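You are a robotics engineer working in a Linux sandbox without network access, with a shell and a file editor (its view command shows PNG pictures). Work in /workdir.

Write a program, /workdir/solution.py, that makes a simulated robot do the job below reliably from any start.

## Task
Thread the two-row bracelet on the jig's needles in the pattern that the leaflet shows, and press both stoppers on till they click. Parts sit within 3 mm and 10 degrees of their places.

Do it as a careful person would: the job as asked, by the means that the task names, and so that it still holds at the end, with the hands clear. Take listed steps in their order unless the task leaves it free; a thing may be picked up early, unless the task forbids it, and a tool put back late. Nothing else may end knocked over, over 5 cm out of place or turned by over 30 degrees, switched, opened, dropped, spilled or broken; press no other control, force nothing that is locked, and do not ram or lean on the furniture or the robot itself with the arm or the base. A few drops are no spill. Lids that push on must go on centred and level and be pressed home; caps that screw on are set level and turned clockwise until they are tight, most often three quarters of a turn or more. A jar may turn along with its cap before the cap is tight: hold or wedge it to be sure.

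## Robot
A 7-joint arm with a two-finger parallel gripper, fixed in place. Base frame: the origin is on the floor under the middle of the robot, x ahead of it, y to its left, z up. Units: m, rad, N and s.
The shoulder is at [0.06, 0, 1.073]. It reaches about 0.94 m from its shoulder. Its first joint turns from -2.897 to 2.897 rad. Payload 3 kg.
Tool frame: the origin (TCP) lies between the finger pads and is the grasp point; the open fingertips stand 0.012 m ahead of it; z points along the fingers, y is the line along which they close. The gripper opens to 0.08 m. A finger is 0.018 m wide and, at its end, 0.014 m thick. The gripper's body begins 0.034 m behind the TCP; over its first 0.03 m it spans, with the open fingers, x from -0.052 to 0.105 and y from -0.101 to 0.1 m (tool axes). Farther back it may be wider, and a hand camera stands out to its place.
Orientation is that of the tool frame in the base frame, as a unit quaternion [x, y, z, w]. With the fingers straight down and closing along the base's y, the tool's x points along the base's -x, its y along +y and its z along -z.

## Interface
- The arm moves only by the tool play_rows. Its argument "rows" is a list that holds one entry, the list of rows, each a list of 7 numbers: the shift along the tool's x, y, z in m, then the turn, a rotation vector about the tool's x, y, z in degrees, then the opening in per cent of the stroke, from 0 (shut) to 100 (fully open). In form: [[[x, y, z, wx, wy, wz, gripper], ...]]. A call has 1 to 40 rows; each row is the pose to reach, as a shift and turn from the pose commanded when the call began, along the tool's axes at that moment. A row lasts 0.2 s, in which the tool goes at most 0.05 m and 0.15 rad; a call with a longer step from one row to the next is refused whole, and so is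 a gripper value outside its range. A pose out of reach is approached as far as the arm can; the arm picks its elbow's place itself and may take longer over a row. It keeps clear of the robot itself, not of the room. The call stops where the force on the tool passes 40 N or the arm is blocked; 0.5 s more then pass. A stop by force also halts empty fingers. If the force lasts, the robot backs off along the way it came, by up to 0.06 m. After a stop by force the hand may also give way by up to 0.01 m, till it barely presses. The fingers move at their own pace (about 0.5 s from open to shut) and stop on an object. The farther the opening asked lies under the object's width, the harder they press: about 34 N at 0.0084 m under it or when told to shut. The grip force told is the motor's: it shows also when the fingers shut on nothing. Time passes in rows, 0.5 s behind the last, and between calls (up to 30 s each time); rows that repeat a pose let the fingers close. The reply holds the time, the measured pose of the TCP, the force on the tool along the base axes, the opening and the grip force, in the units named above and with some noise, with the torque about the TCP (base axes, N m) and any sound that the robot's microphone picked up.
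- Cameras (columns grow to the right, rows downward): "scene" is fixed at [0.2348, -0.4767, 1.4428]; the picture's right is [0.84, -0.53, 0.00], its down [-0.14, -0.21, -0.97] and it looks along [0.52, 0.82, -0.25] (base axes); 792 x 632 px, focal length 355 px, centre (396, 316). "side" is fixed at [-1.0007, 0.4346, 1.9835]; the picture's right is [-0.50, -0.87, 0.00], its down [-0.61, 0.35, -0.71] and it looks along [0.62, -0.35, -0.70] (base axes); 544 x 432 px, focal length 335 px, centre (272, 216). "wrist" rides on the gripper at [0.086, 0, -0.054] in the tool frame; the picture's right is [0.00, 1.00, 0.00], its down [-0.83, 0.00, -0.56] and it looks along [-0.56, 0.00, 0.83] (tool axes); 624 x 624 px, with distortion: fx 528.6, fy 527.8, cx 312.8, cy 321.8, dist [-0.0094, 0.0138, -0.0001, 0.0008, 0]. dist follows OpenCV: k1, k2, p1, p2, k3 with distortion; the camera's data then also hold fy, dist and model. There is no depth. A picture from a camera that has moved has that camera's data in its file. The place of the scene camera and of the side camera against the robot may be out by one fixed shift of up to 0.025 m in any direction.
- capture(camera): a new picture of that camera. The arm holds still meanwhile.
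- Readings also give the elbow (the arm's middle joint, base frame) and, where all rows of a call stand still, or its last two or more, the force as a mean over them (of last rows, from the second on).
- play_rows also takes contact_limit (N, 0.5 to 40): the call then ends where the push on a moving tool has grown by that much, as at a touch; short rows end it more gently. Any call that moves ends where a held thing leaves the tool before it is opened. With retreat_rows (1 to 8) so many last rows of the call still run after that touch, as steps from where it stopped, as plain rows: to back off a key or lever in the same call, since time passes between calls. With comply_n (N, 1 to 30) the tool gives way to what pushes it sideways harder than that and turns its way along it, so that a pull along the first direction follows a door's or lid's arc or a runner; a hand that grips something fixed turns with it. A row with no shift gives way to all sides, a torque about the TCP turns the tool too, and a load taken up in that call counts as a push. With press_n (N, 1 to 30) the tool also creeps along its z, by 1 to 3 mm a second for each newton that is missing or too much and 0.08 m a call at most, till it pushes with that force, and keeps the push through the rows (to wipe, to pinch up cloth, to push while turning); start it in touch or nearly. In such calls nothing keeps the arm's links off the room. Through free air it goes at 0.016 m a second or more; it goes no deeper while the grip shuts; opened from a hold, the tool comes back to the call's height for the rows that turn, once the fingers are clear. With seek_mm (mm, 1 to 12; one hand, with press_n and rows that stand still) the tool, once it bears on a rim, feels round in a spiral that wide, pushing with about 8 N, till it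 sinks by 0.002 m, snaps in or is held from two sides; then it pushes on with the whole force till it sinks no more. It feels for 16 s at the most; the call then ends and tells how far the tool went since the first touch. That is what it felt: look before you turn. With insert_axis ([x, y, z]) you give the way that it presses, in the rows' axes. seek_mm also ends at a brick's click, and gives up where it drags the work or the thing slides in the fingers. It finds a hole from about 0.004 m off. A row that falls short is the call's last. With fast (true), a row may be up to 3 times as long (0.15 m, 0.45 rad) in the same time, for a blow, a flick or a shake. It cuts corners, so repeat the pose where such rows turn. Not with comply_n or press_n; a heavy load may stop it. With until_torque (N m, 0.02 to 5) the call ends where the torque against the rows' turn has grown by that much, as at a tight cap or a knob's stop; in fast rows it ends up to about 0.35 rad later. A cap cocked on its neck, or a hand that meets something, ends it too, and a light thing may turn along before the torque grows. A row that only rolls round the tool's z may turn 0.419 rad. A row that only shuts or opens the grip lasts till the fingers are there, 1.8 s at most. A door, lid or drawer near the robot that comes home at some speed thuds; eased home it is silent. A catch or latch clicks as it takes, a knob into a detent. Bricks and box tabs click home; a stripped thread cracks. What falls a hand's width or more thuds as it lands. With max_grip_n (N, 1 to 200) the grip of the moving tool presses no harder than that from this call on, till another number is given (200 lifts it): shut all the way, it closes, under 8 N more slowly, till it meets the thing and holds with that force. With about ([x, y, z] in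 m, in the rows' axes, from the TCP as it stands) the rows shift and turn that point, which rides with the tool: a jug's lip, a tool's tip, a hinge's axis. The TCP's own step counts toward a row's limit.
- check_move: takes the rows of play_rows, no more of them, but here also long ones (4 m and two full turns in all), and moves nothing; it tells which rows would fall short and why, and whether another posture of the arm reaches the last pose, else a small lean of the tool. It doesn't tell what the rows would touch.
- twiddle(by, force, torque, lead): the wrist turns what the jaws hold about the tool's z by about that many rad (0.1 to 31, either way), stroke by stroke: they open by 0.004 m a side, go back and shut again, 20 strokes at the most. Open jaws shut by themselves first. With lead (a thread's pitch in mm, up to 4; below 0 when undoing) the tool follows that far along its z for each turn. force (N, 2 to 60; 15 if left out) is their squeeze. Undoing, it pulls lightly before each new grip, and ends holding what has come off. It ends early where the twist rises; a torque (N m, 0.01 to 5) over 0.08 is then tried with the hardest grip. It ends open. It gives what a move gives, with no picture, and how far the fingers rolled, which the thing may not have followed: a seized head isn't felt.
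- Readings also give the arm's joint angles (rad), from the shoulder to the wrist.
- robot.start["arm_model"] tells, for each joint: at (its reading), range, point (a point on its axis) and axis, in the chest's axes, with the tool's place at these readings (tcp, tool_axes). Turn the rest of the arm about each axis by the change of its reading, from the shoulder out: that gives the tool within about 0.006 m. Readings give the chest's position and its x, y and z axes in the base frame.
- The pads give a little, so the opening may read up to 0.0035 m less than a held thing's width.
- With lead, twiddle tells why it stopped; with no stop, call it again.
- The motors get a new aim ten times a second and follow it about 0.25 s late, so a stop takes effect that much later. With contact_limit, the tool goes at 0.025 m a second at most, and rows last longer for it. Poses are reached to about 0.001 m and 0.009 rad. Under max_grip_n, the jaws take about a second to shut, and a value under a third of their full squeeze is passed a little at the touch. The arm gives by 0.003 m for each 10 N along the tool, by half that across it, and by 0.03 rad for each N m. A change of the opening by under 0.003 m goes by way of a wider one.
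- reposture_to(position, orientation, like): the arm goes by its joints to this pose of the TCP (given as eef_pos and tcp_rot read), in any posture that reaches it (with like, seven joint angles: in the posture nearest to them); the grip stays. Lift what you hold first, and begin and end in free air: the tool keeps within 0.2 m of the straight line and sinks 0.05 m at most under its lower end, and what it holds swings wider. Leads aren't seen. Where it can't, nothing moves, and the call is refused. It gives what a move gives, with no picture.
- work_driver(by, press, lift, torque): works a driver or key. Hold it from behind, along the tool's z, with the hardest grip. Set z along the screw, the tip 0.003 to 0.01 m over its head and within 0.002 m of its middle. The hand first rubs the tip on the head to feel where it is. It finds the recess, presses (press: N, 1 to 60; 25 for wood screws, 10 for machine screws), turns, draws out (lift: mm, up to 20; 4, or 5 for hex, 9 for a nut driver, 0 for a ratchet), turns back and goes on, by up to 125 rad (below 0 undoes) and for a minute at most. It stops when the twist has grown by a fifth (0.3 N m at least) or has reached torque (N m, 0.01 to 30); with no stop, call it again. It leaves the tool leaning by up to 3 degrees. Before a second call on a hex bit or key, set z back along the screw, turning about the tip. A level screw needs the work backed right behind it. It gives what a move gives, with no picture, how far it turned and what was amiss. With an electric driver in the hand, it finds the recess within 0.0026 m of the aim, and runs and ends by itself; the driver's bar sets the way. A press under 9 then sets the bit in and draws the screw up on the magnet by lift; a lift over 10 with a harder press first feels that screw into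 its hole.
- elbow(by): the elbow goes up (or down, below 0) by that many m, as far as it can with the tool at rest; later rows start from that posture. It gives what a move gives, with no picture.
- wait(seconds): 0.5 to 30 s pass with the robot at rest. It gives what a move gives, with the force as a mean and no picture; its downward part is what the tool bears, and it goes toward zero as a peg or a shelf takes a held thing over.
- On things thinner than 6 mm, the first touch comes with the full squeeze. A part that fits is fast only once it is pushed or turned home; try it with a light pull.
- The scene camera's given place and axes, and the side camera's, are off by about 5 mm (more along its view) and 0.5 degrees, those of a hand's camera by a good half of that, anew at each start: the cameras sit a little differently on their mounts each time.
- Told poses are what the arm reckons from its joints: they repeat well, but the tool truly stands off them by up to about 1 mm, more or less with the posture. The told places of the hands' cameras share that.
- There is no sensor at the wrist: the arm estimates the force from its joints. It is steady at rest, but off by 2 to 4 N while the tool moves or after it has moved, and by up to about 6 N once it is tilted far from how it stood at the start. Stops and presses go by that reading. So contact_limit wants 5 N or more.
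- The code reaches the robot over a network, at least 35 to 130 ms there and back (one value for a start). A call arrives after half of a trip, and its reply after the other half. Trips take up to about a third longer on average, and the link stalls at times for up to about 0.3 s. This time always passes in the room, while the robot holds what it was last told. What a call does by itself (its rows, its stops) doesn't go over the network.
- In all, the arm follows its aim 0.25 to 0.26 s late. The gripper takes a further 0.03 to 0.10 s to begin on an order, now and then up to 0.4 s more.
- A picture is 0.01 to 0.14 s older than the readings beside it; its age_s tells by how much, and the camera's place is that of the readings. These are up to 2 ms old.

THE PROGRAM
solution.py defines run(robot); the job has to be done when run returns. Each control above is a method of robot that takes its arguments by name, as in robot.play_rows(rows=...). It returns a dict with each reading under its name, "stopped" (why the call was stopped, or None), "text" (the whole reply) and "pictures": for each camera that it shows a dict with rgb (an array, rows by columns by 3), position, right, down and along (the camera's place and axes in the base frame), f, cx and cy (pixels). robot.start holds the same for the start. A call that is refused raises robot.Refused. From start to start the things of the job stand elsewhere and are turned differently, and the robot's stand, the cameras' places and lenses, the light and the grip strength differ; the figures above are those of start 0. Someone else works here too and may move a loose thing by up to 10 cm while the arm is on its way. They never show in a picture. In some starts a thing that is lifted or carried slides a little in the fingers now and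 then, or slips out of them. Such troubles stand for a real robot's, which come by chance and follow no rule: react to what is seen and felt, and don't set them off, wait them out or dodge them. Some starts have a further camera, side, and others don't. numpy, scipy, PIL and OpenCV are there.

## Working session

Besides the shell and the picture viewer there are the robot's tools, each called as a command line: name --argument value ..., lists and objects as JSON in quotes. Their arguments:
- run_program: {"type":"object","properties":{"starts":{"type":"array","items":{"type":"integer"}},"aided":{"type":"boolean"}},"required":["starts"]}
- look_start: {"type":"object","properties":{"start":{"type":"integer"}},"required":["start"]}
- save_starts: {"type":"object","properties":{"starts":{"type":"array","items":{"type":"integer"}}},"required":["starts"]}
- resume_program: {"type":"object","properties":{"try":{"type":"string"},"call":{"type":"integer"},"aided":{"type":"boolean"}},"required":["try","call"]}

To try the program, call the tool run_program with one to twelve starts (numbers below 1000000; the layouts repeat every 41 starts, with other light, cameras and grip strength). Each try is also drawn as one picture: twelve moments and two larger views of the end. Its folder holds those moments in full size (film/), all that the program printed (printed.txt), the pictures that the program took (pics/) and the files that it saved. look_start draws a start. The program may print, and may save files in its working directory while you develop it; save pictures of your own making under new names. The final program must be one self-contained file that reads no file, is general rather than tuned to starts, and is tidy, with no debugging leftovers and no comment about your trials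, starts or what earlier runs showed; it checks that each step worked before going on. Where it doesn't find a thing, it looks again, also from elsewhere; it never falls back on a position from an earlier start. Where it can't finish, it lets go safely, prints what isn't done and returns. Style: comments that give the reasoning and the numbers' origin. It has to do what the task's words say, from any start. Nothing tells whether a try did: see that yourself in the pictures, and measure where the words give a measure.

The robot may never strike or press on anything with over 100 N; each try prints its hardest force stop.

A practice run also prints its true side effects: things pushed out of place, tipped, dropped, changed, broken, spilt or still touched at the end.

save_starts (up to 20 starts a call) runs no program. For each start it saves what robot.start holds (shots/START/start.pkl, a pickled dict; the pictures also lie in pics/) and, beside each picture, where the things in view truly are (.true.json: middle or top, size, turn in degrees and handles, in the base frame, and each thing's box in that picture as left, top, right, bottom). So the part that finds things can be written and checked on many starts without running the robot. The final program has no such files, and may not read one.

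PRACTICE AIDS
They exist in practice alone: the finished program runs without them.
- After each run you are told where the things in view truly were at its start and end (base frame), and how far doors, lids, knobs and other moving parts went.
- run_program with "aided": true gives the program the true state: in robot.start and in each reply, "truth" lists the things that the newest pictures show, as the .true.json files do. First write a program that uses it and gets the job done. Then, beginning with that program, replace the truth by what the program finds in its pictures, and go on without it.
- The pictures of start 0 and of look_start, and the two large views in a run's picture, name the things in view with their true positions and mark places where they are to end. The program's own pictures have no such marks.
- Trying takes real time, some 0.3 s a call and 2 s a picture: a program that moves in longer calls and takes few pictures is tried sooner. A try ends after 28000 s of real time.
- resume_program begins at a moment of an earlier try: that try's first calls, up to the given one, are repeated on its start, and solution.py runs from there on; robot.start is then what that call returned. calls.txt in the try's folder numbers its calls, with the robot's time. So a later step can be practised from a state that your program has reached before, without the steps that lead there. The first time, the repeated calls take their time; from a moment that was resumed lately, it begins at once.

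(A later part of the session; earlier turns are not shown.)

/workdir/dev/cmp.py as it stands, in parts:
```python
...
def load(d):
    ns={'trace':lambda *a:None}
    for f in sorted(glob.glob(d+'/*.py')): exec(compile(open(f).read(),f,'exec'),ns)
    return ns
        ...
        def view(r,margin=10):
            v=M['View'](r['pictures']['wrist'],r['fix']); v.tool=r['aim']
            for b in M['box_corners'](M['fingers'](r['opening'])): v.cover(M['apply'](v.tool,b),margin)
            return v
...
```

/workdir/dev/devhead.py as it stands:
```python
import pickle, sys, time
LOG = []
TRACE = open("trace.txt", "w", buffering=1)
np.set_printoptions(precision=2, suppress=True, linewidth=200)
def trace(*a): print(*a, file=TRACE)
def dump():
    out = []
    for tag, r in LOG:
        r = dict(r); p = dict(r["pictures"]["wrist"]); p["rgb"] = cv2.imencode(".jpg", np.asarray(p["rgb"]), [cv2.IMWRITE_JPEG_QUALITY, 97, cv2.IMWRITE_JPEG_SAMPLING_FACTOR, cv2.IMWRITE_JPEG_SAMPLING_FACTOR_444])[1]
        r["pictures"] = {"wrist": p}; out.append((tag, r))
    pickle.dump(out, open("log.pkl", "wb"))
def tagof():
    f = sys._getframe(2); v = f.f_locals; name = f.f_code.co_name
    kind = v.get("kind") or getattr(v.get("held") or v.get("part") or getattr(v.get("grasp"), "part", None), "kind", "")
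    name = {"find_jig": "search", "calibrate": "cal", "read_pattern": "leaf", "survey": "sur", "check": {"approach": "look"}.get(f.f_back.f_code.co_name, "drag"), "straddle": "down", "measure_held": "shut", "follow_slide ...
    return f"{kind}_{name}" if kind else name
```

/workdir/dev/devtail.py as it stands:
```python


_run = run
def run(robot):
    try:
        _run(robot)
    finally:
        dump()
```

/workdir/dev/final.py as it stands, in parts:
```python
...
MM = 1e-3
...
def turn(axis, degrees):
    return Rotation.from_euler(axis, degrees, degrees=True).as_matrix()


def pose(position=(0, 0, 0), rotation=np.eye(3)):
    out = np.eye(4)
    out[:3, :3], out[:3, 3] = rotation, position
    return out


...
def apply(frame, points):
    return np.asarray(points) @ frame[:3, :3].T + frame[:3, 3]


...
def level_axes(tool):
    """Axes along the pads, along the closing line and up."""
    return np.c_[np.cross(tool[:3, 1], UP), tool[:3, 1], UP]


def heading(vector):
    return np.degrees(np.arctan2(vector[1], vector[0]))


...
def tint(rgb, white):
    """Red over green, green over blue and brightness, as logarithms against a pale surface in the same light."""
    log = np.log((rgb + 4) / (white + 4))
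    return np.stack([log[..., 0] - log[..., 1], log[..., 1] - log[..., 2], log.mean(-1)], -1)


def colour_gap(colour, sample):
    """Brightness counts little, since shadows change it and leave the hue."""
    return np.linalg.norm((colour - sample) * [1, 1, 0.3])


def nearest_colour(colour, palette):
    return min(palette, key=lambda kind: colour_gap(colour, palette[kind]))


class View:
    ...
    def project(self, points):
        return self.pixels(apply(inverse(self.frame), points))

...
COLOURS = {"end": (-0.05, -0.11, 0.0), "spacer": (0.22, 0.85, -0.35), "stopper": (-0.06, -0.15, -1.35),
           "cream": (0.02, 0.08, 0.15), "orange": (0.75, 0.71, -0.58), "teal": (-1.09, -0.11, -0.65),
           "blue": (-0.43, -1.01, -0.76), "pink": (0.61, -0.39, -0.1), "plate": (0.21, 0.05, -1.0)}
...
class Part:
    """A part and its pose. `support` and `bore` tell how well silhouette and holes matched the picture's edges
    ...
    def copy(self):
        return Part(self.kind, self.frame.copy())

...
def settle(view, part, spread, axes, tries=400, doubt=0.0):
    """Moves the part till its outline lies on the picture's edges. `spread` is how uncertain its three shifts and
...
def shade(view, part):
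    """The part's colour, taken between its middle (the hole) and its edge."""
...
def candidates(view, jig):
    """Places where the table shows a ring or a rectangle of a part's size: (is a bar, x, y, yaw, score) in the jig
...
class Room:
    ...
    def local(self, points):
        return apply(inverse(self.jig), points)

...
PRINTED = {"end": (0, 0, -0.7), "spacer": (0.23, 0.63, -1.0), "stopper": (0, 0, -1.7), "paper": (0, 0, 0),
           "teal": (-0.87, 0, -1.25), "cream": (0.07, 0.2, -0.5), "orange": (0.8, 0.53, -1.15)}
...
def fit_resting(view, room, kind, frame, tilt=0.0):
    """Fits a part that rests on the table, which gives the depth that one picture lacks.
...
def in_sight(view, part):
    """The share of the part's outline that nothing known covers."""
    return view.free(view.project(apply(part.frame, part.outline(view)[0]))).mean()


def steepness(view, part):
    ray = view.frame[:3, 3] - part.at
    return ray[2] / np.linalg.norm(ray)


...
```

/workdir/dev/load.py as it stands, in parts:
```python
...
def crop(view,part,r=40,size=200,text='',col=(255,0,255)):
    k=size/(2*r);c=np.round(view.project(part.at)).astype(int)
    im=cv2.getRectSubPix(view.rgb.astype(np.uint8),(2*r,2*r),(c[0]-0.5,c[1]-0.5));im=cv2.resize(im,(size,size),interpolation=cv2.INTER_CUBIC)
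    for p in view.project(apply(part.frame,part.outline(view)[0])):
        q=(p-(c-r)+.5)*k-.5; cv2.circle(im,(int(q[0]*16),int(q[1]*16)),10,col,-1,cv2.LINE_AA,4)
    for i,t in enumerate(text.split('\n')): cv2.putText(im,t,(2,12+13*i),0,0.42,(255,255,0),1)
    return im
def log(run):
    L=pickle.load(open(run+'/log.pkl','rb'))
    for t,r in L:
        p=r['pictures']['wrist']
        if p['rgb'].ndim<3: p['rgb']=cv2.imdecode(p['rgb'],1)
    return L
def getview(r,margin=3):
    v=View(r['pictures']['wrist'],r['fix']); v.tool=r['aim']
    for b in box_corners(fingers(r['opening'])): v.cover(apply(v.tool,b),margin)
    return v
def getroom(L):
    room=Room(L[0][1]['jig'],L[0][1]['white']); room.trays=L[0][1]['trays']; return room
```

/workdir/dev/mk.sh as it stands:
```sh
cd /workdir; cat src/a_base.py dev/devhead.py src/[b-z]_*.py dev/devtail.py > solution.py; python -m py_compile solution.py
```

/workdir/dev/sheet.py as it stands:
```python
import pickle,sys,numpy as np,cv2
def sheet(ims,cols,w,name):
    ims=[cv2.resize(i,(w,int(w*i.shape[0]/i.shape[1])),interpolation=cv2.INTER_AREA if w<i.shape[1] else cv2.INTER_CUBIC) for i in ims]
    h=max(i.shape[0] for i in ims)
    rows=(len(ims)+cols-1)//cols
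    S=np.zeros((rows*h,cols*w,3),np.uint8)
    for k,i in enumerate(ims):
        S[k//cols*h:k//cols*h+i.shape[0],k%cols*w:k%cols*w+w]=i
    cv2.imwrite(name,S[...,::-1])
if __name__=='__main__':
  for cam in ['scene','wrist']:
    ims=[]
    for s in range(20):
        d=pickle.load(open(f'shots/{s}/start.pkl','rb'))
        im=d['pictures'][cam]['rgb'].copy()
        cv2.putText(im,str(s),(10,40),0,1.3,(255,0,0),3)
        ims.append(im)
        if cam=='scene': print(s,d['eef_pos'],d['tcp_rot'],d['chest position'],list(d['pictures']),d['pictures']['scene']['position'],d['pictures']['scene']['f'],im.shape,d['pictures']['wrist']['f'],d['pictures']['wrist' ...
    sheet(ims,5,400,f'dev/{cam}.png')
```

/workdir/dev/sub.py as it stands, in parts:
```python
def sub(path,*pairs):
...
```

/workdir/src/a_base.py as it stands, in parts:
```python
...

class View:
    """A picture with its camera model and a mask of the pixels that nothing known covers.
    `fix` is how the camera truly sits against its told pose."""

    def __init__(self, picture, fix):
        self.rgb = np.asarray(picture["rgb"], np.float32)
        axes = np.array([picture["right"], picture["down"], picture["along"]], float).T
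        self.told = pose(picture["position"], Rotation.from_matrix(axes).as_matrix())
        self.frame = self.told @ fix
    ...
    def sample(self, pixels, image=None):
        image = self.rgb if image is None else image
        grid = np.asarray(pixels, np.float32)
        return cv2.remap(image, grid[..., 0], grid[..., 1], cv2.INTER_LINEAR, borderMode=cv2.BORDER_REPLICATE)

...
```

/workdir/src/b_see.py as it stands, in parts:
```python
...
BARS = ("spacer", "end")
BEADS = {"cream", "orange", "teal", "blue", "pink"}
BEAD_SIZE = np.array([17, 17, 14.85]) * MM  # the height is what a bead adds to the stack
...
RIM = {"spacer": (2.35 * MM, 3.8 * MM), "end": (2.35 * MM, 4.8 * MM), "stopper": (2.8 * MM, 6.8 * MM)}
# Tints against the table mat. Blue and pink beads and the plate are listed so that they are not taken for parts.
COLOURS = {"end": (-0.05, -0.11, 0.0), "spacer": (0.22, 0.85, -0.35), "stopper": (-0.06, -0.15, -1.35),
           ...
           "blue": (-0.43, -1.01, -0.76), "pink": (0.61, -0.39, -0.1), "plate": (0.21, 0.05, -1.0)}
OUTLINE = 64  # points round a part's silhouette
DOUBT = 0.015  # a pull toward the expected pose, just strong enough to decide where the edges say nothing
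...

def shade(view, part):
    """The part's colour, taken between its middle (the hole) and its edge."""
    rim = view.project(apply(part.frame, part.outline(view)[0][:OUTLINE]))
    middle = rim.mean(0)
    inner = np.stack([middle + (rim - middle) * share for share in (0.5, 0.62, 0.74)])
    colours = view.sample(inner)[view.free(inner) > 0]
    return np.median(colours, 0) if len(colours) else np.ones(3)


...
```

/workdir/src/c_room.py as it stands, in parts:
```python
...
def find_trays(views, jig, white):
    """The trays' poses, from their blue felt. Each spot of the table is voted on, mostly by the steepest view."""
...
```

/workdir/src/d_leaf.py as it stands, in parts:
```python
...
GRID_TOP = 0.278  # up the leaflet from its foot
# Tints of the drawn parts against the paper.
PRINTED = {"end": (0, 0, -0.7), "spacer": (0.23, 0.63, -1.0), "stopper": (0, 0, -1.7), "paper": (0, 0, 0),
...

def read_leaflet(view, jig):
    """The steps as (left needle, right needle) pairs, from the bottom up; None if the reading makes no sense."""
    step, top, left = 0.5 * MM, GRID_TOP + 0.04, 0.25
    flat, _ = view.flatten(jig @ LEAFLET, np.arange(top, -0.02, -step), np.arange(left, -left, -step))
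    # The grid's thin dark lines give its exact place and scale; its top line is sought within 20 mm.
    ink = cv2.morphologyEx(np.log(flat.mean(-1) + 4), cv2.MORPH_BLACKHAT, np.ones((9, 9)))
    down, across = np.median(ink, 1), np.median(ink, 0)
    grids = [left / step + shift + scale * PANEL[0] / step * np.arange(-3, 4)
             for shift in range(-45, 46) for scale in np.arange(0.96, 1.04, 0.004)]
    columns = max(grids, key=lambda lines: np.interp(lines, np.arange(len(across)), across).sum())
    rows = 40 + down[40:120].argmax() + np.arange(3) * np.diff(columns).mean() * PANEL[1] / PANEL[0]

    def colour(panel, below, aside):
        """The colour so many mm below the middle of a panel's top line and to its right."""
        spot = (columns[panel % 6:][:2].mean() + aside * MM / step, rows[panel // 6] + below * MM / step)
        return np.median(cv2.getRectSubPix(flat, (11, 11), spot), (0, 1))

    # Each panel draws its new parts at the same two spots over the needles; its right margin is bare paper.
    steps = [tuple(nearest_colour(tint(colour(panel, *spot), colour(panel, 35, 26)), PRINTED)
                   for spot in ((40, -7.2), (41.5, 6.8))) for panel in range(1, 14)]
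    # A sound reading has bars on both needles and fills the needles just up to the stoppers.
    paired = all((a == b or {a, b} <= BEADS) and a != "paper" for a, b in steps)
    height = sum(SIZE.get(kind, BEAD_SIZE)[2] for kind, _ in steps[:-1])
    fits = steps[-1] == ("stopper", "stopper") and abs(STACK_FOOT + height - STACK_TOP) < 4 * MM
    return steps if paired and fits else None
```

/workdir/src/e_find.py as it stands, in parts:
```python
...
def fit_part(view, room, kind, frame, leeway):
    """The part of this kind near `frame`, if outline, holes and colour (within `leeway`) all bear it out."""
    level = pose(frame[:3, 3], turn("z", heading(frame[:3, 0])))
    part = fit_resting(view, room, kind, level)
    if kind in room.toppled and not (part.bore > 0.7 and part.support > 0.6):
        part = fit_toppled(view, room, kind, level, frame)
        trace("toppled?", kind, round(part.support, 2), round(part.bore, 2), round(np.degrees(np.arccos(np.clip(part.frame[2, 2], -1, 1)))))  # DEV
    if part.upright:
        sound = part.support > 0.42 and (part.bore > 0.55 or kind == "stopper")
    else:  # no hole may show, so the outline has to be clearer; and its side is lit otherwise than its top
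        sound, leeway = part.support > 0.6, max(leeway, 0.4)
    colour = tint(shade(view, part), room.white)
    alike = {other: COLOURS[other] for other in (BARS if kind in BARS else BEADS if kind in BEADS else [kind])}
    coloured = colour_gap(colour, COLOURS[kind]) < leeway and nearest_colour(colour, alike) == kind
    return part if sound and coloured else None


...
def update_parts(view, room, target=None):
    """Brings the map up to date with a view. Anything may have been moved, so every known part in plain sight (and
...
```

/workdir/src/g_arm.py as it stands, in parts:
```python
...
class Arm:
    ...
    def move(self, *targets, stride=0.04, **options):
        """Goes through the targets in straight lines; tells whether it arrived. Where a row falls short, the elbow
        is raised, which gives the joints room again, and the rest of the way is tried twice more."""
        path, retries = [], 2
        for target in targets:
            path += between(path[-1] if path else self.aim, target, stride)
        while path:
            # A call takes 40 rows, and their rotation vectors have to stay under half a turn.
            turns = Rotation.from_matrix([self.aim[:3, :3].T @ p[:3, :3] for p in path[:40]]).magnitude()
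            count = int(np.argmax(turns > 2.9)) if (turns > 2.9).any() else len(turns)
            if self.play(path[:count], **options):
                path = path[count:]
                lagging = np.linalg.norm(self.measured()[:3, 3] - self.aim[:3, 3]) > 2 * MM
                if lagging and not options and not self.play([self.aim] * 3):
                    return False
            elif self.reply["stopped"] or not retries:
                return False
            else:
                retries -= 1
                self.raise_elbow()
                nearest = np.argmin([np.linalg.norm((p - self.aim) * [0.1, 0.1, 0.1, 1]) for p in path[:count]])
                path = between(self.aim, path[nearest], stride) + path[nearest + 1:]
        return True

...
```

```bash
cd /workdir && cat > dev/why.py <<'E'
exec(open('dev/load.py').read())
L=log(sys.argv[1]); room=getroom(L); xy=np.array(eval(sys.argv[2]))*MM; kind=sys.argv[3]; ims=[]
for i in map(int,sys.argv[4].split(',')):
    v=getview(L[i][1],10); spot=apply(room.jig,[*xy,9*MM]); probe=Part(kind,pose(spot,room.jig[:3,:3]))
    c=[np.round(np.array(k,float),3) for k in candidates(v,room.jig) if np.hypot(k[1]-xy[0],k[2]-xy[1])<0.012]
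    p=fit_resting(v,room,kind,probe.frame); col=tint(shade(v,p),room.white)
    print(i,'px',v.project(spot),'steep',round(steepness(v,probe),2),'sight',round(in_sight(v,probe),2),'cand',c,'fit',round(p.support,2),round(p.bore,2),'col',col,round(colour_gap(col,COLOURS[kind]),2),nearest_colour(tint(shade(v,probe),room.white),COLOURS))
    im=v.rgb.astype(np.uint8).copy(); cv2.circle(im,tuple(v.project(spot).astype(int)),25,(255,0,0),1); ims.append(im)
sheet(ims,len(ims),520,'dev/a.png')
E
python dev/why.py runs/030_start53 "(-144.5,442.6)" cream 16,98,105
```

```text
16 px [407.09  73.95] steep 0.98 sight 1.0 cand [array([ 0.  , -0.15,  0.44,  0.  ,  0.74])] fit 0.88 0.96 col [-0.09  0.02  0.39] 0.14 cream
98 px [299.95  -6.68] steep 0.99 sight 0.26 cand [array([ 0.  , -0.14,  0.44,  0.  ,  0.51])] fit 0.77 0.0 col [-0.02  0.1   0.21] 0.05 cream
105 px [498.7  148.46] steep 0.94 sight 1.0 cand [array([ 0.  , -0.15,  0.44,  0.  ,  0.71])] fit 0.84 0.95 col [-0.09  0.03  0.38] 0.14 cream
```

View /workdir/dev/a.png

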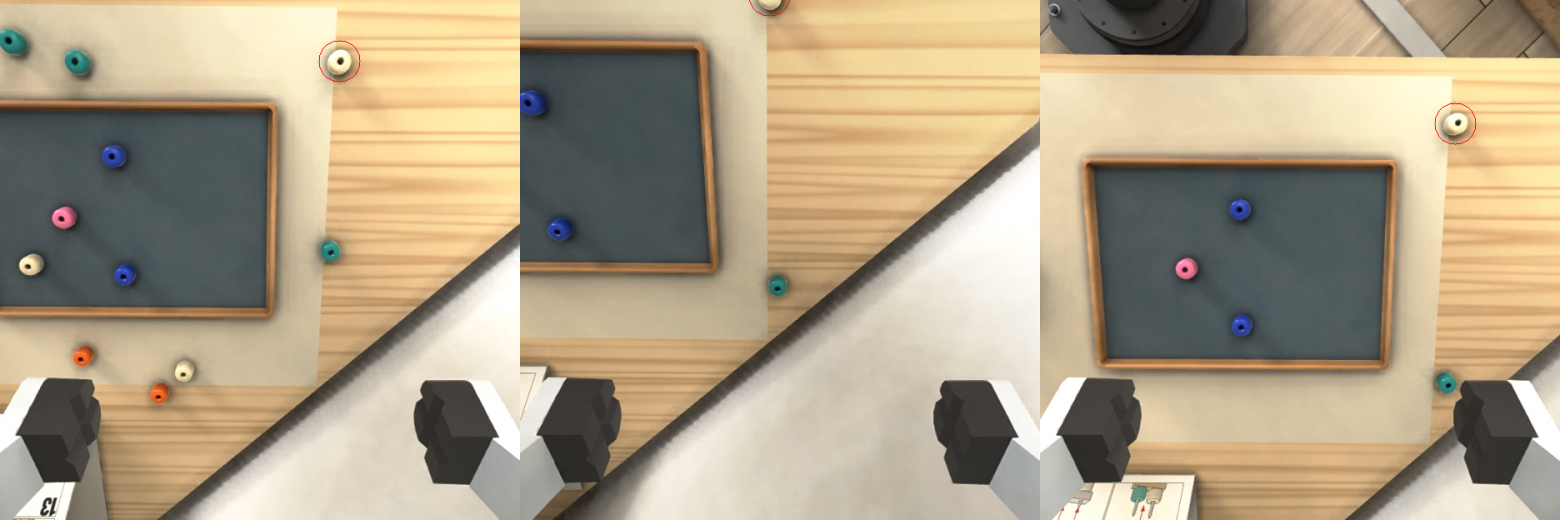

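```bash
cd /workdir && grep -n "cream \[-14\|new cream\|lost cream" runs/030_start53/trace.txt; cat >> dev/why.py <<'E'
for i in map(int,sys.argv[4].split(',')):
    v=getview(L[i][1],10)
    for k in candidates(v,room.jig):
        if np.hypot(k[1]-xy[0],k[2]-xy[1])<0.012:
            probe=Part('cream',pose(apply(room.jig,[k[1],k[2],9*MM]),room.jig[:3,:3])); c=tint(shade(v,probe),room.white)
            print(i,shade(v,probe),room.white,c,{n:round(colour_gap(c,COLOURS[n]),2) for n in ('cream','end')})
E
python dev/why.py runs/030_start53 "(-144.5,442.6)" cream 16,105 | tail -2
```

```text
45:new cream [ 23.21 177.    11.43] 0.97 0.93
50:new cream [-127.34  139.2     7.43] 0.76 0.94
56:new cream [134.25 307.65   7.43] 0.92 0.92
460:new cream [-144.7   442.6     7.43] 0.84 0.95
461:FETCH cream [-144.7   442.6     7.43] yaw=-0 pitch=0 skew=0 w=17 aside=0.0 lift=0 slack=6.0 gap=41.0 body=47 reach=150 cost=0.0
16 [254.53 253.98 214.75] [179.5  161.75 134.49] [-0.1  -0.01  0.41] {'cream': np.float64(0.17), 'end': np.float64(0.16)}
105 [254.26 253.65 210.02] [179.5  161.75 134.49] [-0.1   0.01  0.41] {'cream': np.float64(0.16), 'end': np.float64(0.18)}
```

```bash
cd /workdir && cat > dev/colstat.py <<'E'
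exec(open('dev/load.py').read())
from multiprocessing import Pool
def one(run):
    L=pickle.load(open(run+'/log.pkl','rb')); room=getroom(L); out=[]
    for i,(t,r) in enumerate(L):
        if not(t.startswith('sur') or t.endswith('_look')) or 'truth' not in r: continue
        p=r['pictures']['wrist']; p['rgb']=cv2.imdecode(p['rgb'],1); v=getview(r,10)
        for x in r['truth']:
            kind=next((k for k in COLOURS if k in x['name'].split()),None)
            if kind is None or kind=='plate' or np.linalg.norm(room.local(x['centre'])[:2])<0.05: continue
            part=Part(kind,pose(x['centre'],turn('z',x.get('turned',x.get('turn',0)))))
            if steepness(v,part)<0.7 or in_sight(v,part)<0.95: continue
            part=fit_resting(v,room,kind,part.frame)
            out.append((run,i,t,kind,shade(v,part),room.white,part.support,part.bore))
    return out
if __name__=='__main__':
    L=pickle.load(open(sys.argv[1]+'/log.pkl','rb')); print(L[15][1]['truth'][0])
    with Pool(8) as P: res=sum(P.map(one,sys.argv[1:]),[])
    pickle.dump(res,open('dev/colstat.pkl','wb')); print(len(res))
E
nproc; time python dev/colstat.py runs/030_* runs/02[345]_*
```

```text
2
{'name': 'end bar', 'centre': [0.625, -0.138, 0.749], 'size': [0.039, 0.014, 0.01], 'yaw': 135.0, 'tilt': 0, 'foot_top_z': [0.744, 0.754]}
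1908
real	0m22.263s
user	0m39.467s
sys	0m4.329s
```

```bash
cd /workdir && sed -i "s/x.get('turned',x.get('turn',0))/x['yaw']/" dev/colstat.py && python dev/colstat.py runs/030_* runs/02[345]_* >/dev/null; cat > dev/colrep.py <<'E'
exec(open('dev/load.py').read())
res=pickle.load(open('dev/colstat.pkl','rb'))
for kind in COLOURS:
    R=[r for r in res if r[3]==kind and r[6]>0.42]
    if not R: continue
    T=np.array([tint(r[4],r[5]) for r in R]); g=np.array([colour_gap(t,COLOURS[kind]) for t in T]); n=[nearest_colour(t,COLOURS) for t in T]
    sur=np.array([r[2].startswith('sur') for r in R])
    print(kind,len(R),'of',sum(r[3]==kind for r in res),'med',np.median(T,0),'gap pct sur',np.percentile(g[sur],[50,90,99,100]),'>0.25 sur',(g[sur]>0.25).sum(),'/',sur.sum(),'look',np.percentile(g[~sur],[50,90,99,100]),'mis',[(x,n.count(x)) for x in set(n) if x!=kind],'clip',sum(r[4].max()>248 for r in R))
    for r,t,gg,nn in zip(R,T,g,n):
        if (nn!=kind or (gg>0.25)) and r[2].startswith('sur'): print('    ',r[0][5:],r[1],r[4].round(),r[5].round(),t,round(gg,2),nn,round(r[6],2))
E
python dev/colrep.py | cut -c1-230 | head -70
```

```text
end 156 of 156 med [-0.06 -0.11 -0.01] gap pct sur [0.03 0.07 0.13 0.14] >0.25 sur 0 / 88 look [0.03 0.06 0.11 0.15] mis [] clip 0
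spacer 428 of 428 med [ 0.23  0.9  -0.47] gap pct sur [0.06 0.11 0.18 0.29] >0.25 sur 1 / 245 look [0.09 0.14 0.17 0.19] mis [] clip 3
     023_start8 21 [253. 230.  81.] [164. 144. 119.] [-0.03  0.83  0.17] 0.29 spacer 0.86
stopper 69 of 69 med [-0.06 -0.15 -1.44] gap pct sur [0.04 0.08 0.11 0.11] >0.25 sur 0 / 39 look [0.04 0.07 0.1  0.11] mis [] clip 0
cream 445 of 447 med [0.01 0.07 0.13] gap pct sur [0.03 0.06 0.11 0.14] >0.25 sur 0 / 245 look [0.04 0.07 0.13 0.16] mis [] clip 2
orange 440 of 440 med [ 0.75  0.71 -0.62] gap pct sur [0.05 0.08 0.12 0.15] >0.25 sur 0 / 224 look [0.08 0.15 0.32 0.38] mis [] clip 0
teal 349 of 349 med [-1.11 -0.11 -0.68] gap pct sur [0.05 0.09 0.14 0.19] >0.25 sur 0 / 179 look [0.08 0.16 0.23 0.31] mis [] clip 0Traceback (most recent call last):
  File "/workdir/dev/colrep.py", line 8, in <module>
    print(kind,len(R),'of',sum(r[3]==kind for r in res),'med',np.median(T,0),'gap pct sur',np.percentile(g[sur],[50,90,99,100]),'>0.25 sur',(g[sur]>0.25).sum(),'/',sur.sum(),'look',np.percentile(g[~sur],[50,90,99,100]),'mis',[(x,n.count(x)) for x in set(n) if x!=kind],'clip',sum(r[4].max()>248 for r in R))
                                                                                           ~~~~~~~~~~~~~^^^^^^^^^^^^^^^^^^^^^^^
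    return _quantile_unchecked(
        a, q, axis, out, overwrite_input, method, keepdims, weights)
    return _ureduce(a,
                    func=_quantile_ureduce_func,
    ...<5 lines>...
                    overwrite_input=overwrite_input,
                    method=method)
    r = func(a, **kwargs)
    result = _quantile(arr,
                       quantiles=q,
    ...<2 lines>...
                       out=out,
                       weights=wgt)
    slices_having_nans = np.isnan(arr[-1, ...])
                                  ~~~^^^^^^^^^
IndexError: index -1 is out of bounds for axis 0 with size 0
```

```bash
cd /workdir && cat > dev/heldview.py <<'E'
exec(open('dev/load.py').read())
L=log(sys.argv[1]); ims=[]
for i in map(int,sys.argv[3].split(',')):
    r=L[i][1]; v=getview(r,0); p=Part(sys.argv[2],v.tool@r['held'])
    ims.append(crop(v,p,110,520,str(i)))
    q=settle(v,p.copy(),[1.5*MM,0.3*MM,0,0,0,0.05],level_axes(v.tool)); print(i,(q.at-p.at)@level_axes(v.tool)*1e3,heading(q.frame[:3,0])-heading(p.frame[:3,0]),q.support,q.bore)
    q=settle(v,p.copy(),[1.5*MM,0.3*MM,1.5*MM,0.05,0.05,0.05],level_axes(v.tool),1500); print(i,(q.at-p.at)@level_axes(v.tool)*1e3,Rotation.from_matrix(q.frame[:3,:3]@p.frame[:3,:3].T).as_rotvec(degrees=True)@level_axes(v.tool),q.support,q.bore)
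    print([ (np.array(x['centre'])-p.at)@level_axes(v.tool)*1e3 for x in r['truth'] if np.linalg.norm(np.array(x['centre'])-p.at)<0.01],[(x['yaw'],x['tilt'],heading(p.frame[:3,0])) for x in r['truth'] if np.linalg.norm(np.array(x['centre'])-p.at)<0.01])
sheet(ims,len(ims),520,'dev/a.png')
E
python dev/heldview.py runs/030_start50 spacer 91,92,94
```

```text
91 [-0.02  0.01  0.  ] -0.1972767169082914 0.7741919160997061 0.759868240560653
91 [-2.38 -0.2   1.25] [-0.46  1.88 -0.12] 0.8623042470922988 0.8679302638888693
[array([-3.64,  0.11, -0.41])] [(85.0, 3, np.float64(-94.5568405967337))]
92 [ 0.1  -0.03  0.  ] 0.06403299800664541 0.7337886610798431 0.7903057241582221
92 [-1.8  -0.03  1.02] [0.08 2.11 0.27] 0.8989742607281008 0.867856133376888
[array([-1.79,  0.66,  0.57])] [(-135.0, 3, np.float64(44.728581590689544))]
94 [ 0.1  -0.04 -0.  ] 0.11614398460292819 0.7846146981178561 0.8094357457211441
94 [-1.38  0.    0.76] [0.76 1.87 0.24] 0.8852473184452173 0.8692543066649071
[array([-1.64, -0.36,  0.64])] [(-135.0, 3, np.float64(44.78964097103988))]
```

View /workdir/dev/a.png

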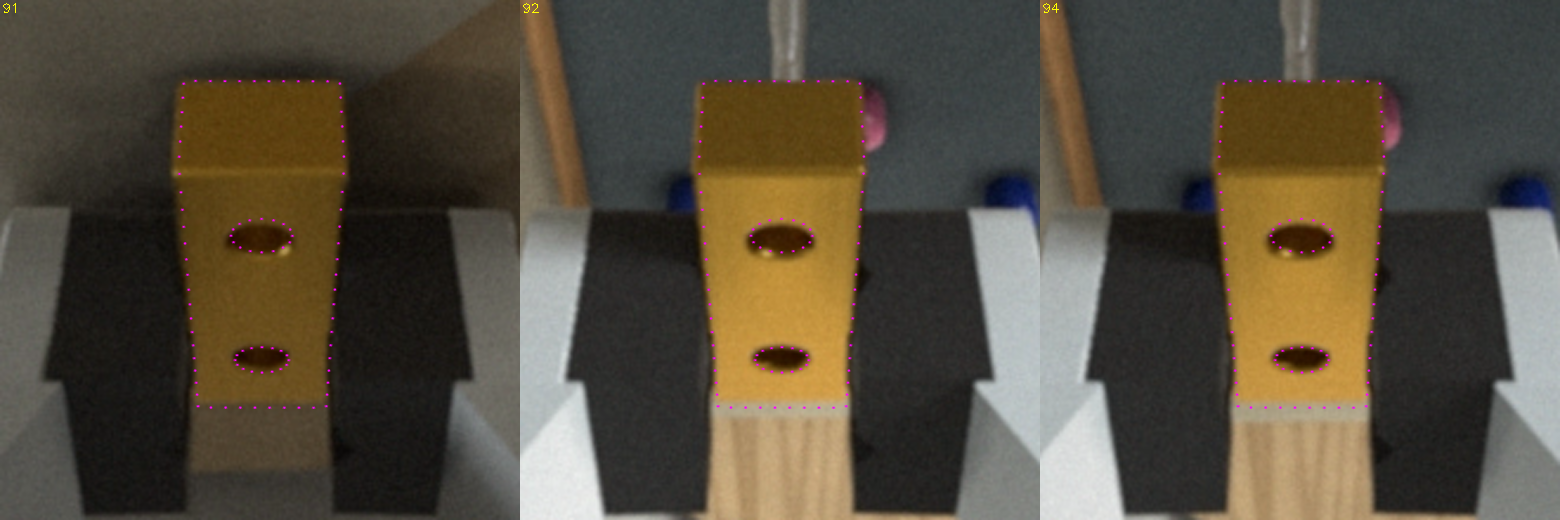

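```bash
cd /workdir && python - <<'E'
exec(open('dev/load.py').read())
def sh(t):
    a,b,m=t; G=m+(b-a)/3; return tuple(float(x) for x in np.exp([G+a,G,G-b]).round(2))
print({k:sh(v) for k,v in COLOURS.items()}); print({k:sh(v) for k,v in PRINTED.items()})
E
grep -n "tint\|colour_gap\|nearest_colour" src/*.py | cut -c1-190
```

```text
{'end': (0.93, 0.98, 1.09), 'spacer': (1.08, 0.87, 0.37), 'stopper': (0.24, 0.25, 0.29), 'cream': (1.21, 1.19, 1.09), 'orange': (1.17, 0.55, 0.27), 'teal': (0.24, 0.72, 0.81), 'blue': (0.25, 0.39, 1.06), 'pink': (1.19, 0.65, 0.96), 'plate': (0.43, 0.35, 0.33)}
{'end': (0.5, 0.5, 0.5), 'spacer': (0.53, 0.42, 0.22), 'stopper': (0.18, 0.18, 0.18), 'paper': (1.0, 1.0, 1.0), 'teal': (0.16, 0.38, 0.38), 'cream': (0.68, 0.63, 0.52), 'orange': (0.64, 0.29, 0.17)}
src/a_base.py:117:def tint(rgb, white):
src/a_base.py:123:def colour_gap(colour, sample):
src/a_base.py:128:def nearest_colour(colour, palette):
src/a_base.py:129:    return min(palette, key=lambda kind: colour_gap(colour, palette[kind]))
src/c_room.py:179:        votes += weight * (tint(view.sample(pixels), white)[..., :2].sum(-1) < -0.08)  # bluer than the mat
src/d_leaf.py:31:    steps = [tuple(nearest_colour(tint(colour(panel, *spot), colour(panel, 35, 26)), PRINTED)
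src/e_find.py:44:    colour = tint(shade(view, part), room.white)
src/e_find.py:46:    coloured = colour_gap(colour, COLOURS[kind]) < leeway and nearest_colour(colour, alike) == kind
src/e_find.py:94:        kind = nearest_colour(tint(shade(view, probe), room.white), COLOURS)
src/h_job.py:384:            colour = tint(shade(view, part), room.white)
src/h_job.py:385:            coloured = colour_gap(colour, COLOURS[kind]) < 0.45 or nearest_colour(colour, COLOURS) == kind
src/h_job.py:386:            trace("placed", kind, round((part.at[2] - height) * 1e3, 1), round(part.support, 2), round(colour_gap(colour, COLOURS[kind]), 2))  # DEV
```

```bash
cd /workdir && python - <<'E'
exec(open('/workdir/dev/sub.py').read())
sub('a_base.py',(('def tint(rgb, white):','class View:'),'''def colour_gaps(rgb, white, palette):
    """How far a colour is from each of a palette's, which are shares of the red, green and blue of `white`, a pale
    surface in the same light. Brightness counts little, since shadows change it and leave the hue. An over-exposed
    channel may truly be higher than it reads."""
    gaps = {}
    for kind, shares in palette.items():
        excess = np.log((rgb + 4) / (white + 4) / shares)
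        excess[rgb > 245] = excess.max()
        gaps[kind] = np.linalg.norm([*np.diff(excess), 0.3 * excess.mean()])
    return gaps


def nearest(gaps, among=None):
    return min(among or gaps, key=gaps.get)


'''))
sub('b_see.py',(('# Tints against the table mat.','OUTLINE = 64'),'''# Colours against the table mat. Blue and pink beads and the plate are listed so that they are not taken for parts.
COLOURS = {"end": (0.93, 0.98, 1.09), "spacer": (1.08, 0.87, 0.37), "stopper": (0.235, 0.25, 0.29),
           "cream": (1.21, 1.19, 1.09), "orange": (1.17, 0.55, 0.27), "teal": (0.24, 0.72, 0.81),
           "blue": (0.25, 0.39, 1.06), "pink": (1.19, 0.65, 0.96), "plate": (0.43, 0.35, 0.33)}
'''),
('''def shade(view, part):
    """The part's colour, taken between its middle (the hole) and its edge."""''','''def shade(view, part, white):
    """The gaps from all known colours to the part's, which is taken between its middle (the hole) and its edge."""'''),
('''    return np.median(colours, 0) if len(colours) else np.ones(3)''','''    return colour_gaps(np.median(colours, 0) if len(colours) else np.ones(3), white, COLOURS)'''))
sub('c_room.py',('''        votes += weight * (tint(view.sample(pixels), white)[..., :2].sum(-1) < -0.08)  # bluer than the mat
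''','''        shares = (view.sample(pixels) + 4) / (white + 4)
        votes += weight * (shares[..., 2] > 1.083 * shares[..., 0])  # bluer than the mat
'''))
sub('d_leaf.py',(('# Tints of the drawn parts','def read_leaflet'),'''# Colours of the drawn parts against the paper.
PRINTED = {"end": (0.5, 0.5, 0.5), "spacer": (0.53, 0.42, 0.22), "stopper": (0.18, 0.18, 0.18), "paper": (1, 1, 1),
           "teal": (0.16, 0.38, 0.38), "cream": (0.68, 0.63, 0.52), "orange": (0.64, 0.29, 0.17)}


'''),('nearest_colour(tint(colour(panel, *spot), colour(panel, 35, 26)), PRINTED)','nearest(colour_gaps(colour(panel, *spot), colour(panel, 35, 26), PRINTED))'))
sub('e_find.py',(('    colour = tint(shade(view, part), room.white)','    return part if sound'),'''    gaps = shade(view, part, room.white)
    coloured = gaps[kind] < leeway and nearest(gaps, BARS if kind in BARS else BEADS if kind in BEADS else [kind]) == kind
'''),('nearest_colour(tint(shade(view, probe), room.white), COLOURS)','nearest(shade(view, probe, room.white))'))
sub('e_find.py',('''    coloured = gaps[kind] < leeway and nearest(gaps, BARS if kind in BARS else BEADS if kind in BEADS else [kind]) == kind
    return part if sound and coloured else None''','''    alike = BARS if kind in BARS else BEADS if kind in BEADS else [kind]
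    return part if sound and gaps[kind] < leeway and nearest(gaps, alike) == kind else None'''))
sub('h_job.py',('''            colour = tint(shade(view, part), room.white)
            coloured = colour_gap(colour, COLOURS[kind]) < 0.45 or nearest_colour(colour, COLOURS) == kind
''','''            gaps = shade(view, part, room.white)
            coloured = gaps[kind] < 0.45 or nearest(gaps) == kind
'''),('round(colour_gap(colour, COLOURS[kind]), 2)','round(gaps[kind], 2)'))
sub('g_arm.py',('''                nearest = np.argmin(''','''                reached = np.argmin('''),('path[nearest], stride) + path[nearest + 1:]','path[reached], stride) + path[reached + 1:]'))
sub('b_see.py',('BEADS = {"cream", "orange", "teal", "blue", "pink"}','BEADS = ("cream", "orange", "teal", "blue", "pink")'))
sub('d_leaf.py',('(a == b or {a, b} <= BEADS)','(a == b or (a in BEADS and b in BEADS))'))
E
cat > dev/surcheck.py <<'E'
exec(open('dev/load.py').read())
from multiprocessing import Pool
def one(run):
    L=pickle.load(open(run+'/log.pkl','rb')); room=getroom(L)
    def V(r):
        p=r['pictures']['wrist']; p['rgb']=cv2.imdecode(p['rgb'],1); return getview(r,10)
    steps=read_leaflet(V([r for t,r in L if t=='leaf'][-1]),room.jig)
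    rs=[]
    for t,r in L:
        if t.startswith('sur'): rs.append(r)
        elif rs: break
    vs=[V(r) for r in rs]; trays=find_trays(vs,room.jig,room.white)
    for v in vs: update_parts(v,room)
    cnt={k:sum(p.kind==k for p in room.parts) for k in COLOURS if k!='plate'}
    T={tuple(x['centre']):x for r in rs for x in r.get('truth',[])}.values()
    miss=[(x['name'],(room.local(x['centre'])*1e3).round()) for x in T if any(k in x['name'].split() for k in cnt) and not any(p.kind in x['name'] and np.linalg.norm(p.at-x['centre'])<0.004 for p in room.parts)]
    return run,len(trays),steps and ''.join(a[0]+b[0] for a,b in steps),list(cnt.values()),miss
if __name__=='__main__':
    with Pool(2) as P:
        for r in P.map(one,sys.argv[1:]): print(*r)
E
time python dev/surcheck.py runs/030_* runs/02[345]_*
```

```text
runs/030_start42 2 eetcsscossottossocsscteess [2, 4, 2, 4, 4, 4, 2, 1] []
runs/030_start43 2 eetcsscossottossocsscteess [2, 4, 2, 4, 4, 4, 2, 1] []
runs/030_start44 2 eetcsscossottossocsscteess [2, 4, 2, 4, 4, 4, 2, 1] []
runs/030_start45 2 eetcsscossottossocsscteess [2, 4, 2, 4, 4, 4, 2, 1] []
runs/030_start46 2 eetcsscossottossocsscteess [2, 4, 2, 4, 4, 4, 2, 1] []
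runs/030_start47 2 eetcsscossottossocsscteess [2, 4, 2, 4, 4, 4, 2, 1] []
runs/030_start48 2 eetcsscossottossocsscteess [2, 4, 2, 4, 4, 4, 2, 1] []
runs/030_start49 2 eetcsscossottossocsscteess [2, 4, 2, 4, 4, 4, 2, 1] []
runs/030_start50 2 eetcsscossottossocsscteess [2, 4, 2, 4, 4, 4, 2, 1] []
runs/030_start51 2 eetcsscossottossocsscteess [2, 4, 2, 4, 4, 4, 2, 1] []
runs/030_start52 2 eetcsscossottossocsscteess [2, 4, 2, 4, 4, 4, 2, 1] []
runs/030_start53 2 eetcsscossottossocsscteess [2, 4, 2, 4, 4, 4, 2, 1] []
runs/023_start10 2 eetcsscossottossocsscteess [2, 4, 2, 4, 4, 4, 2, 1] []
runs/023_start12 2 eetcsscossottossocsscteess [2, 4, 2, 4, 4, 4, 2, 1] []
runs/023_start14 2 eetcsscossottossocsscteess [2, 4, 2, 4, 4, 4, 2, 1] []
runs/023_start2 2 eetcsscossottossocsscteess [2, 4, 2, 4, 4, 4, 2, 1] []
runs/023_start4 2 eetcsscossottossocsscteess [2, 4, 2, 4, 4, 4, 2, 1] []
runs/023_start8 2 eetcsscossottossocsscteess [2, 4, 2, 4, 4, 4, 2, 1] []
runs/024_start16 2 eetcsscossottossocsscteess [2, 4, 2, 4, 4, 4, 2, 1] []
runs/024_start17 2 eetcsscossottossocsscteess [2, 4, 2, 4, 4, 4, 2, 1] []
runs/024_start18 2 eetcsscossottossocsscteess [2, 4, 2, 4, 4, 4, 2, 1] []
runs/024_start20 2 eetcsscossottossocsscteess [2, 4, 2, 4, 4, 4, 2, 1] []
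runs/024_start21 2 eetcsscossottossocsscteess [2, 4, 2, 4, 4, 4, 2, 1] []
runs/024_start22 2 eetcsscossottossocsscteess [2, 4, 2, 4, 4, 4, 2, 1] []
runs/025_start23 2 eetcsscossottossocsscteess [2, 4, 2, 4, 4, 4, 2, 1] []
runs/025_start24 2 eetcsscossottossocsscteess [2, 4, 2, 4, 4, 4, 2, 1] []
runs/025_start25 2 eetcsscossottossocsscteess [2, 4, 2, 4, 4, 4, 2, 1] []
runs/025_start26 2 eetcsscossottossocsscteess [2, 4, 2, 4, 4, 4, 2, 1] []
runs/025_start27 2 eetcsscossottossocsscteess [2, 4, 2, 4, 4, 4, 2, 1] []
runs/025_start6 2 eetcsscossottossocsscteess [2, 4, 2, 4, 4, 4, 2, 1] []
real	1m5.216s
user	1m50.890s
sys	0m2.289s
```

```bash
cd /workdir && sh dev/mk.sh && cat > dev/endcheck.py <<'E'
exec(open('dev/load.py').read())
want=[('end',0,25),('teal',10,37),('cream',-10,37),('spacer',0,49),('cream',10,60),('orange',-10,60),('spacer',0,71),('orange',10,83),('teal',-10,83),('teal',10,98),('orange',-10,98),('spacer',0,109),('orange',10,121),('cream',-10,121),('spacer',0,132),('cream',10,143),('teal',-10,143),('end',0,156),('stopper',10,169),('stopper',-10,169)]
for run in sys.argv[1:]:
    L=pickle.load(open(run+'/log.pkl','rb')); room=getroom(L); T=L[-1][1]['truth']
    bad=[w for w in want if not any(w[0] in x['name'].split() and np.abs(np.r_[room.local(x['centre'])[:2],x['centre'][2]-0.74]*1e3-[0,w[1],w[2]]).max()<2.2 for x in T)]
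    print(run,'OK' if not bad else bad,[(x['centre'][2],x['tilt']) for x in T if 'stopper' in x['name']])
E
python dev/endcheck.py runs/030_*
```

```text
runs/030_start42 [('teal', -10, 83), ('end', 0, 156), ('stopper', 10, 169), ('stopper', -10, 169)] []
runs/030_start43 [('teal', 10, 98), ('end', 0, 156), ('stopper', 10, 169), ('stopper', -10, 169)] []
runs/030_start44 [('teal', 10, 37), ('end', 0, 156), ('stopper', 10, 169), ('stopper', -10, 169)] []
runs/030_start45 [('end', 0, 25), ('teal', -10, 143), ('stopper', 10, 169), ('stopper', -10, 169)] []
runs/030_start46 [('end', 0, 25), ('teal', -10, 83), ('stopper', 10, 169), ('stopper', -10, 169)] []
runs/030_start47 [('end', 0, 25), ('teal', 10, 98), ('stopper', 10, 169), ('stopper', -10, 169)] []
runs/030_start48 [('end', 0, 25), ('teal', -10, 83), ('stopper', 10, 169), ('stopper', -10, 169)] []
runs/030_start49 [('end', 0, 25), ('teal', 10, 98), ('stopper', 10, 169), ('stopper', -10, 169)] []
runs/030_start50 [('teal', -10, 83), ('end', 0, 156), ('stopper', 10, 169), ('stopper', -10, 169)] []
runs/030_start51 [('teal', 10, 37), ('end', 0, 156), ('stopper', 10, 169), ('stopper', -10, 169)] []
runs/030_start52 [('end', 0, 25), ('teal', 10, 37), ('stopper', 10, 169), ('stopper', -10, 169)] []
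runs/030_start53 [('end', 0, 25), ('teal', 10, 37), ('stopper', 10, 169), ('stopper', -10, 169)] []
```

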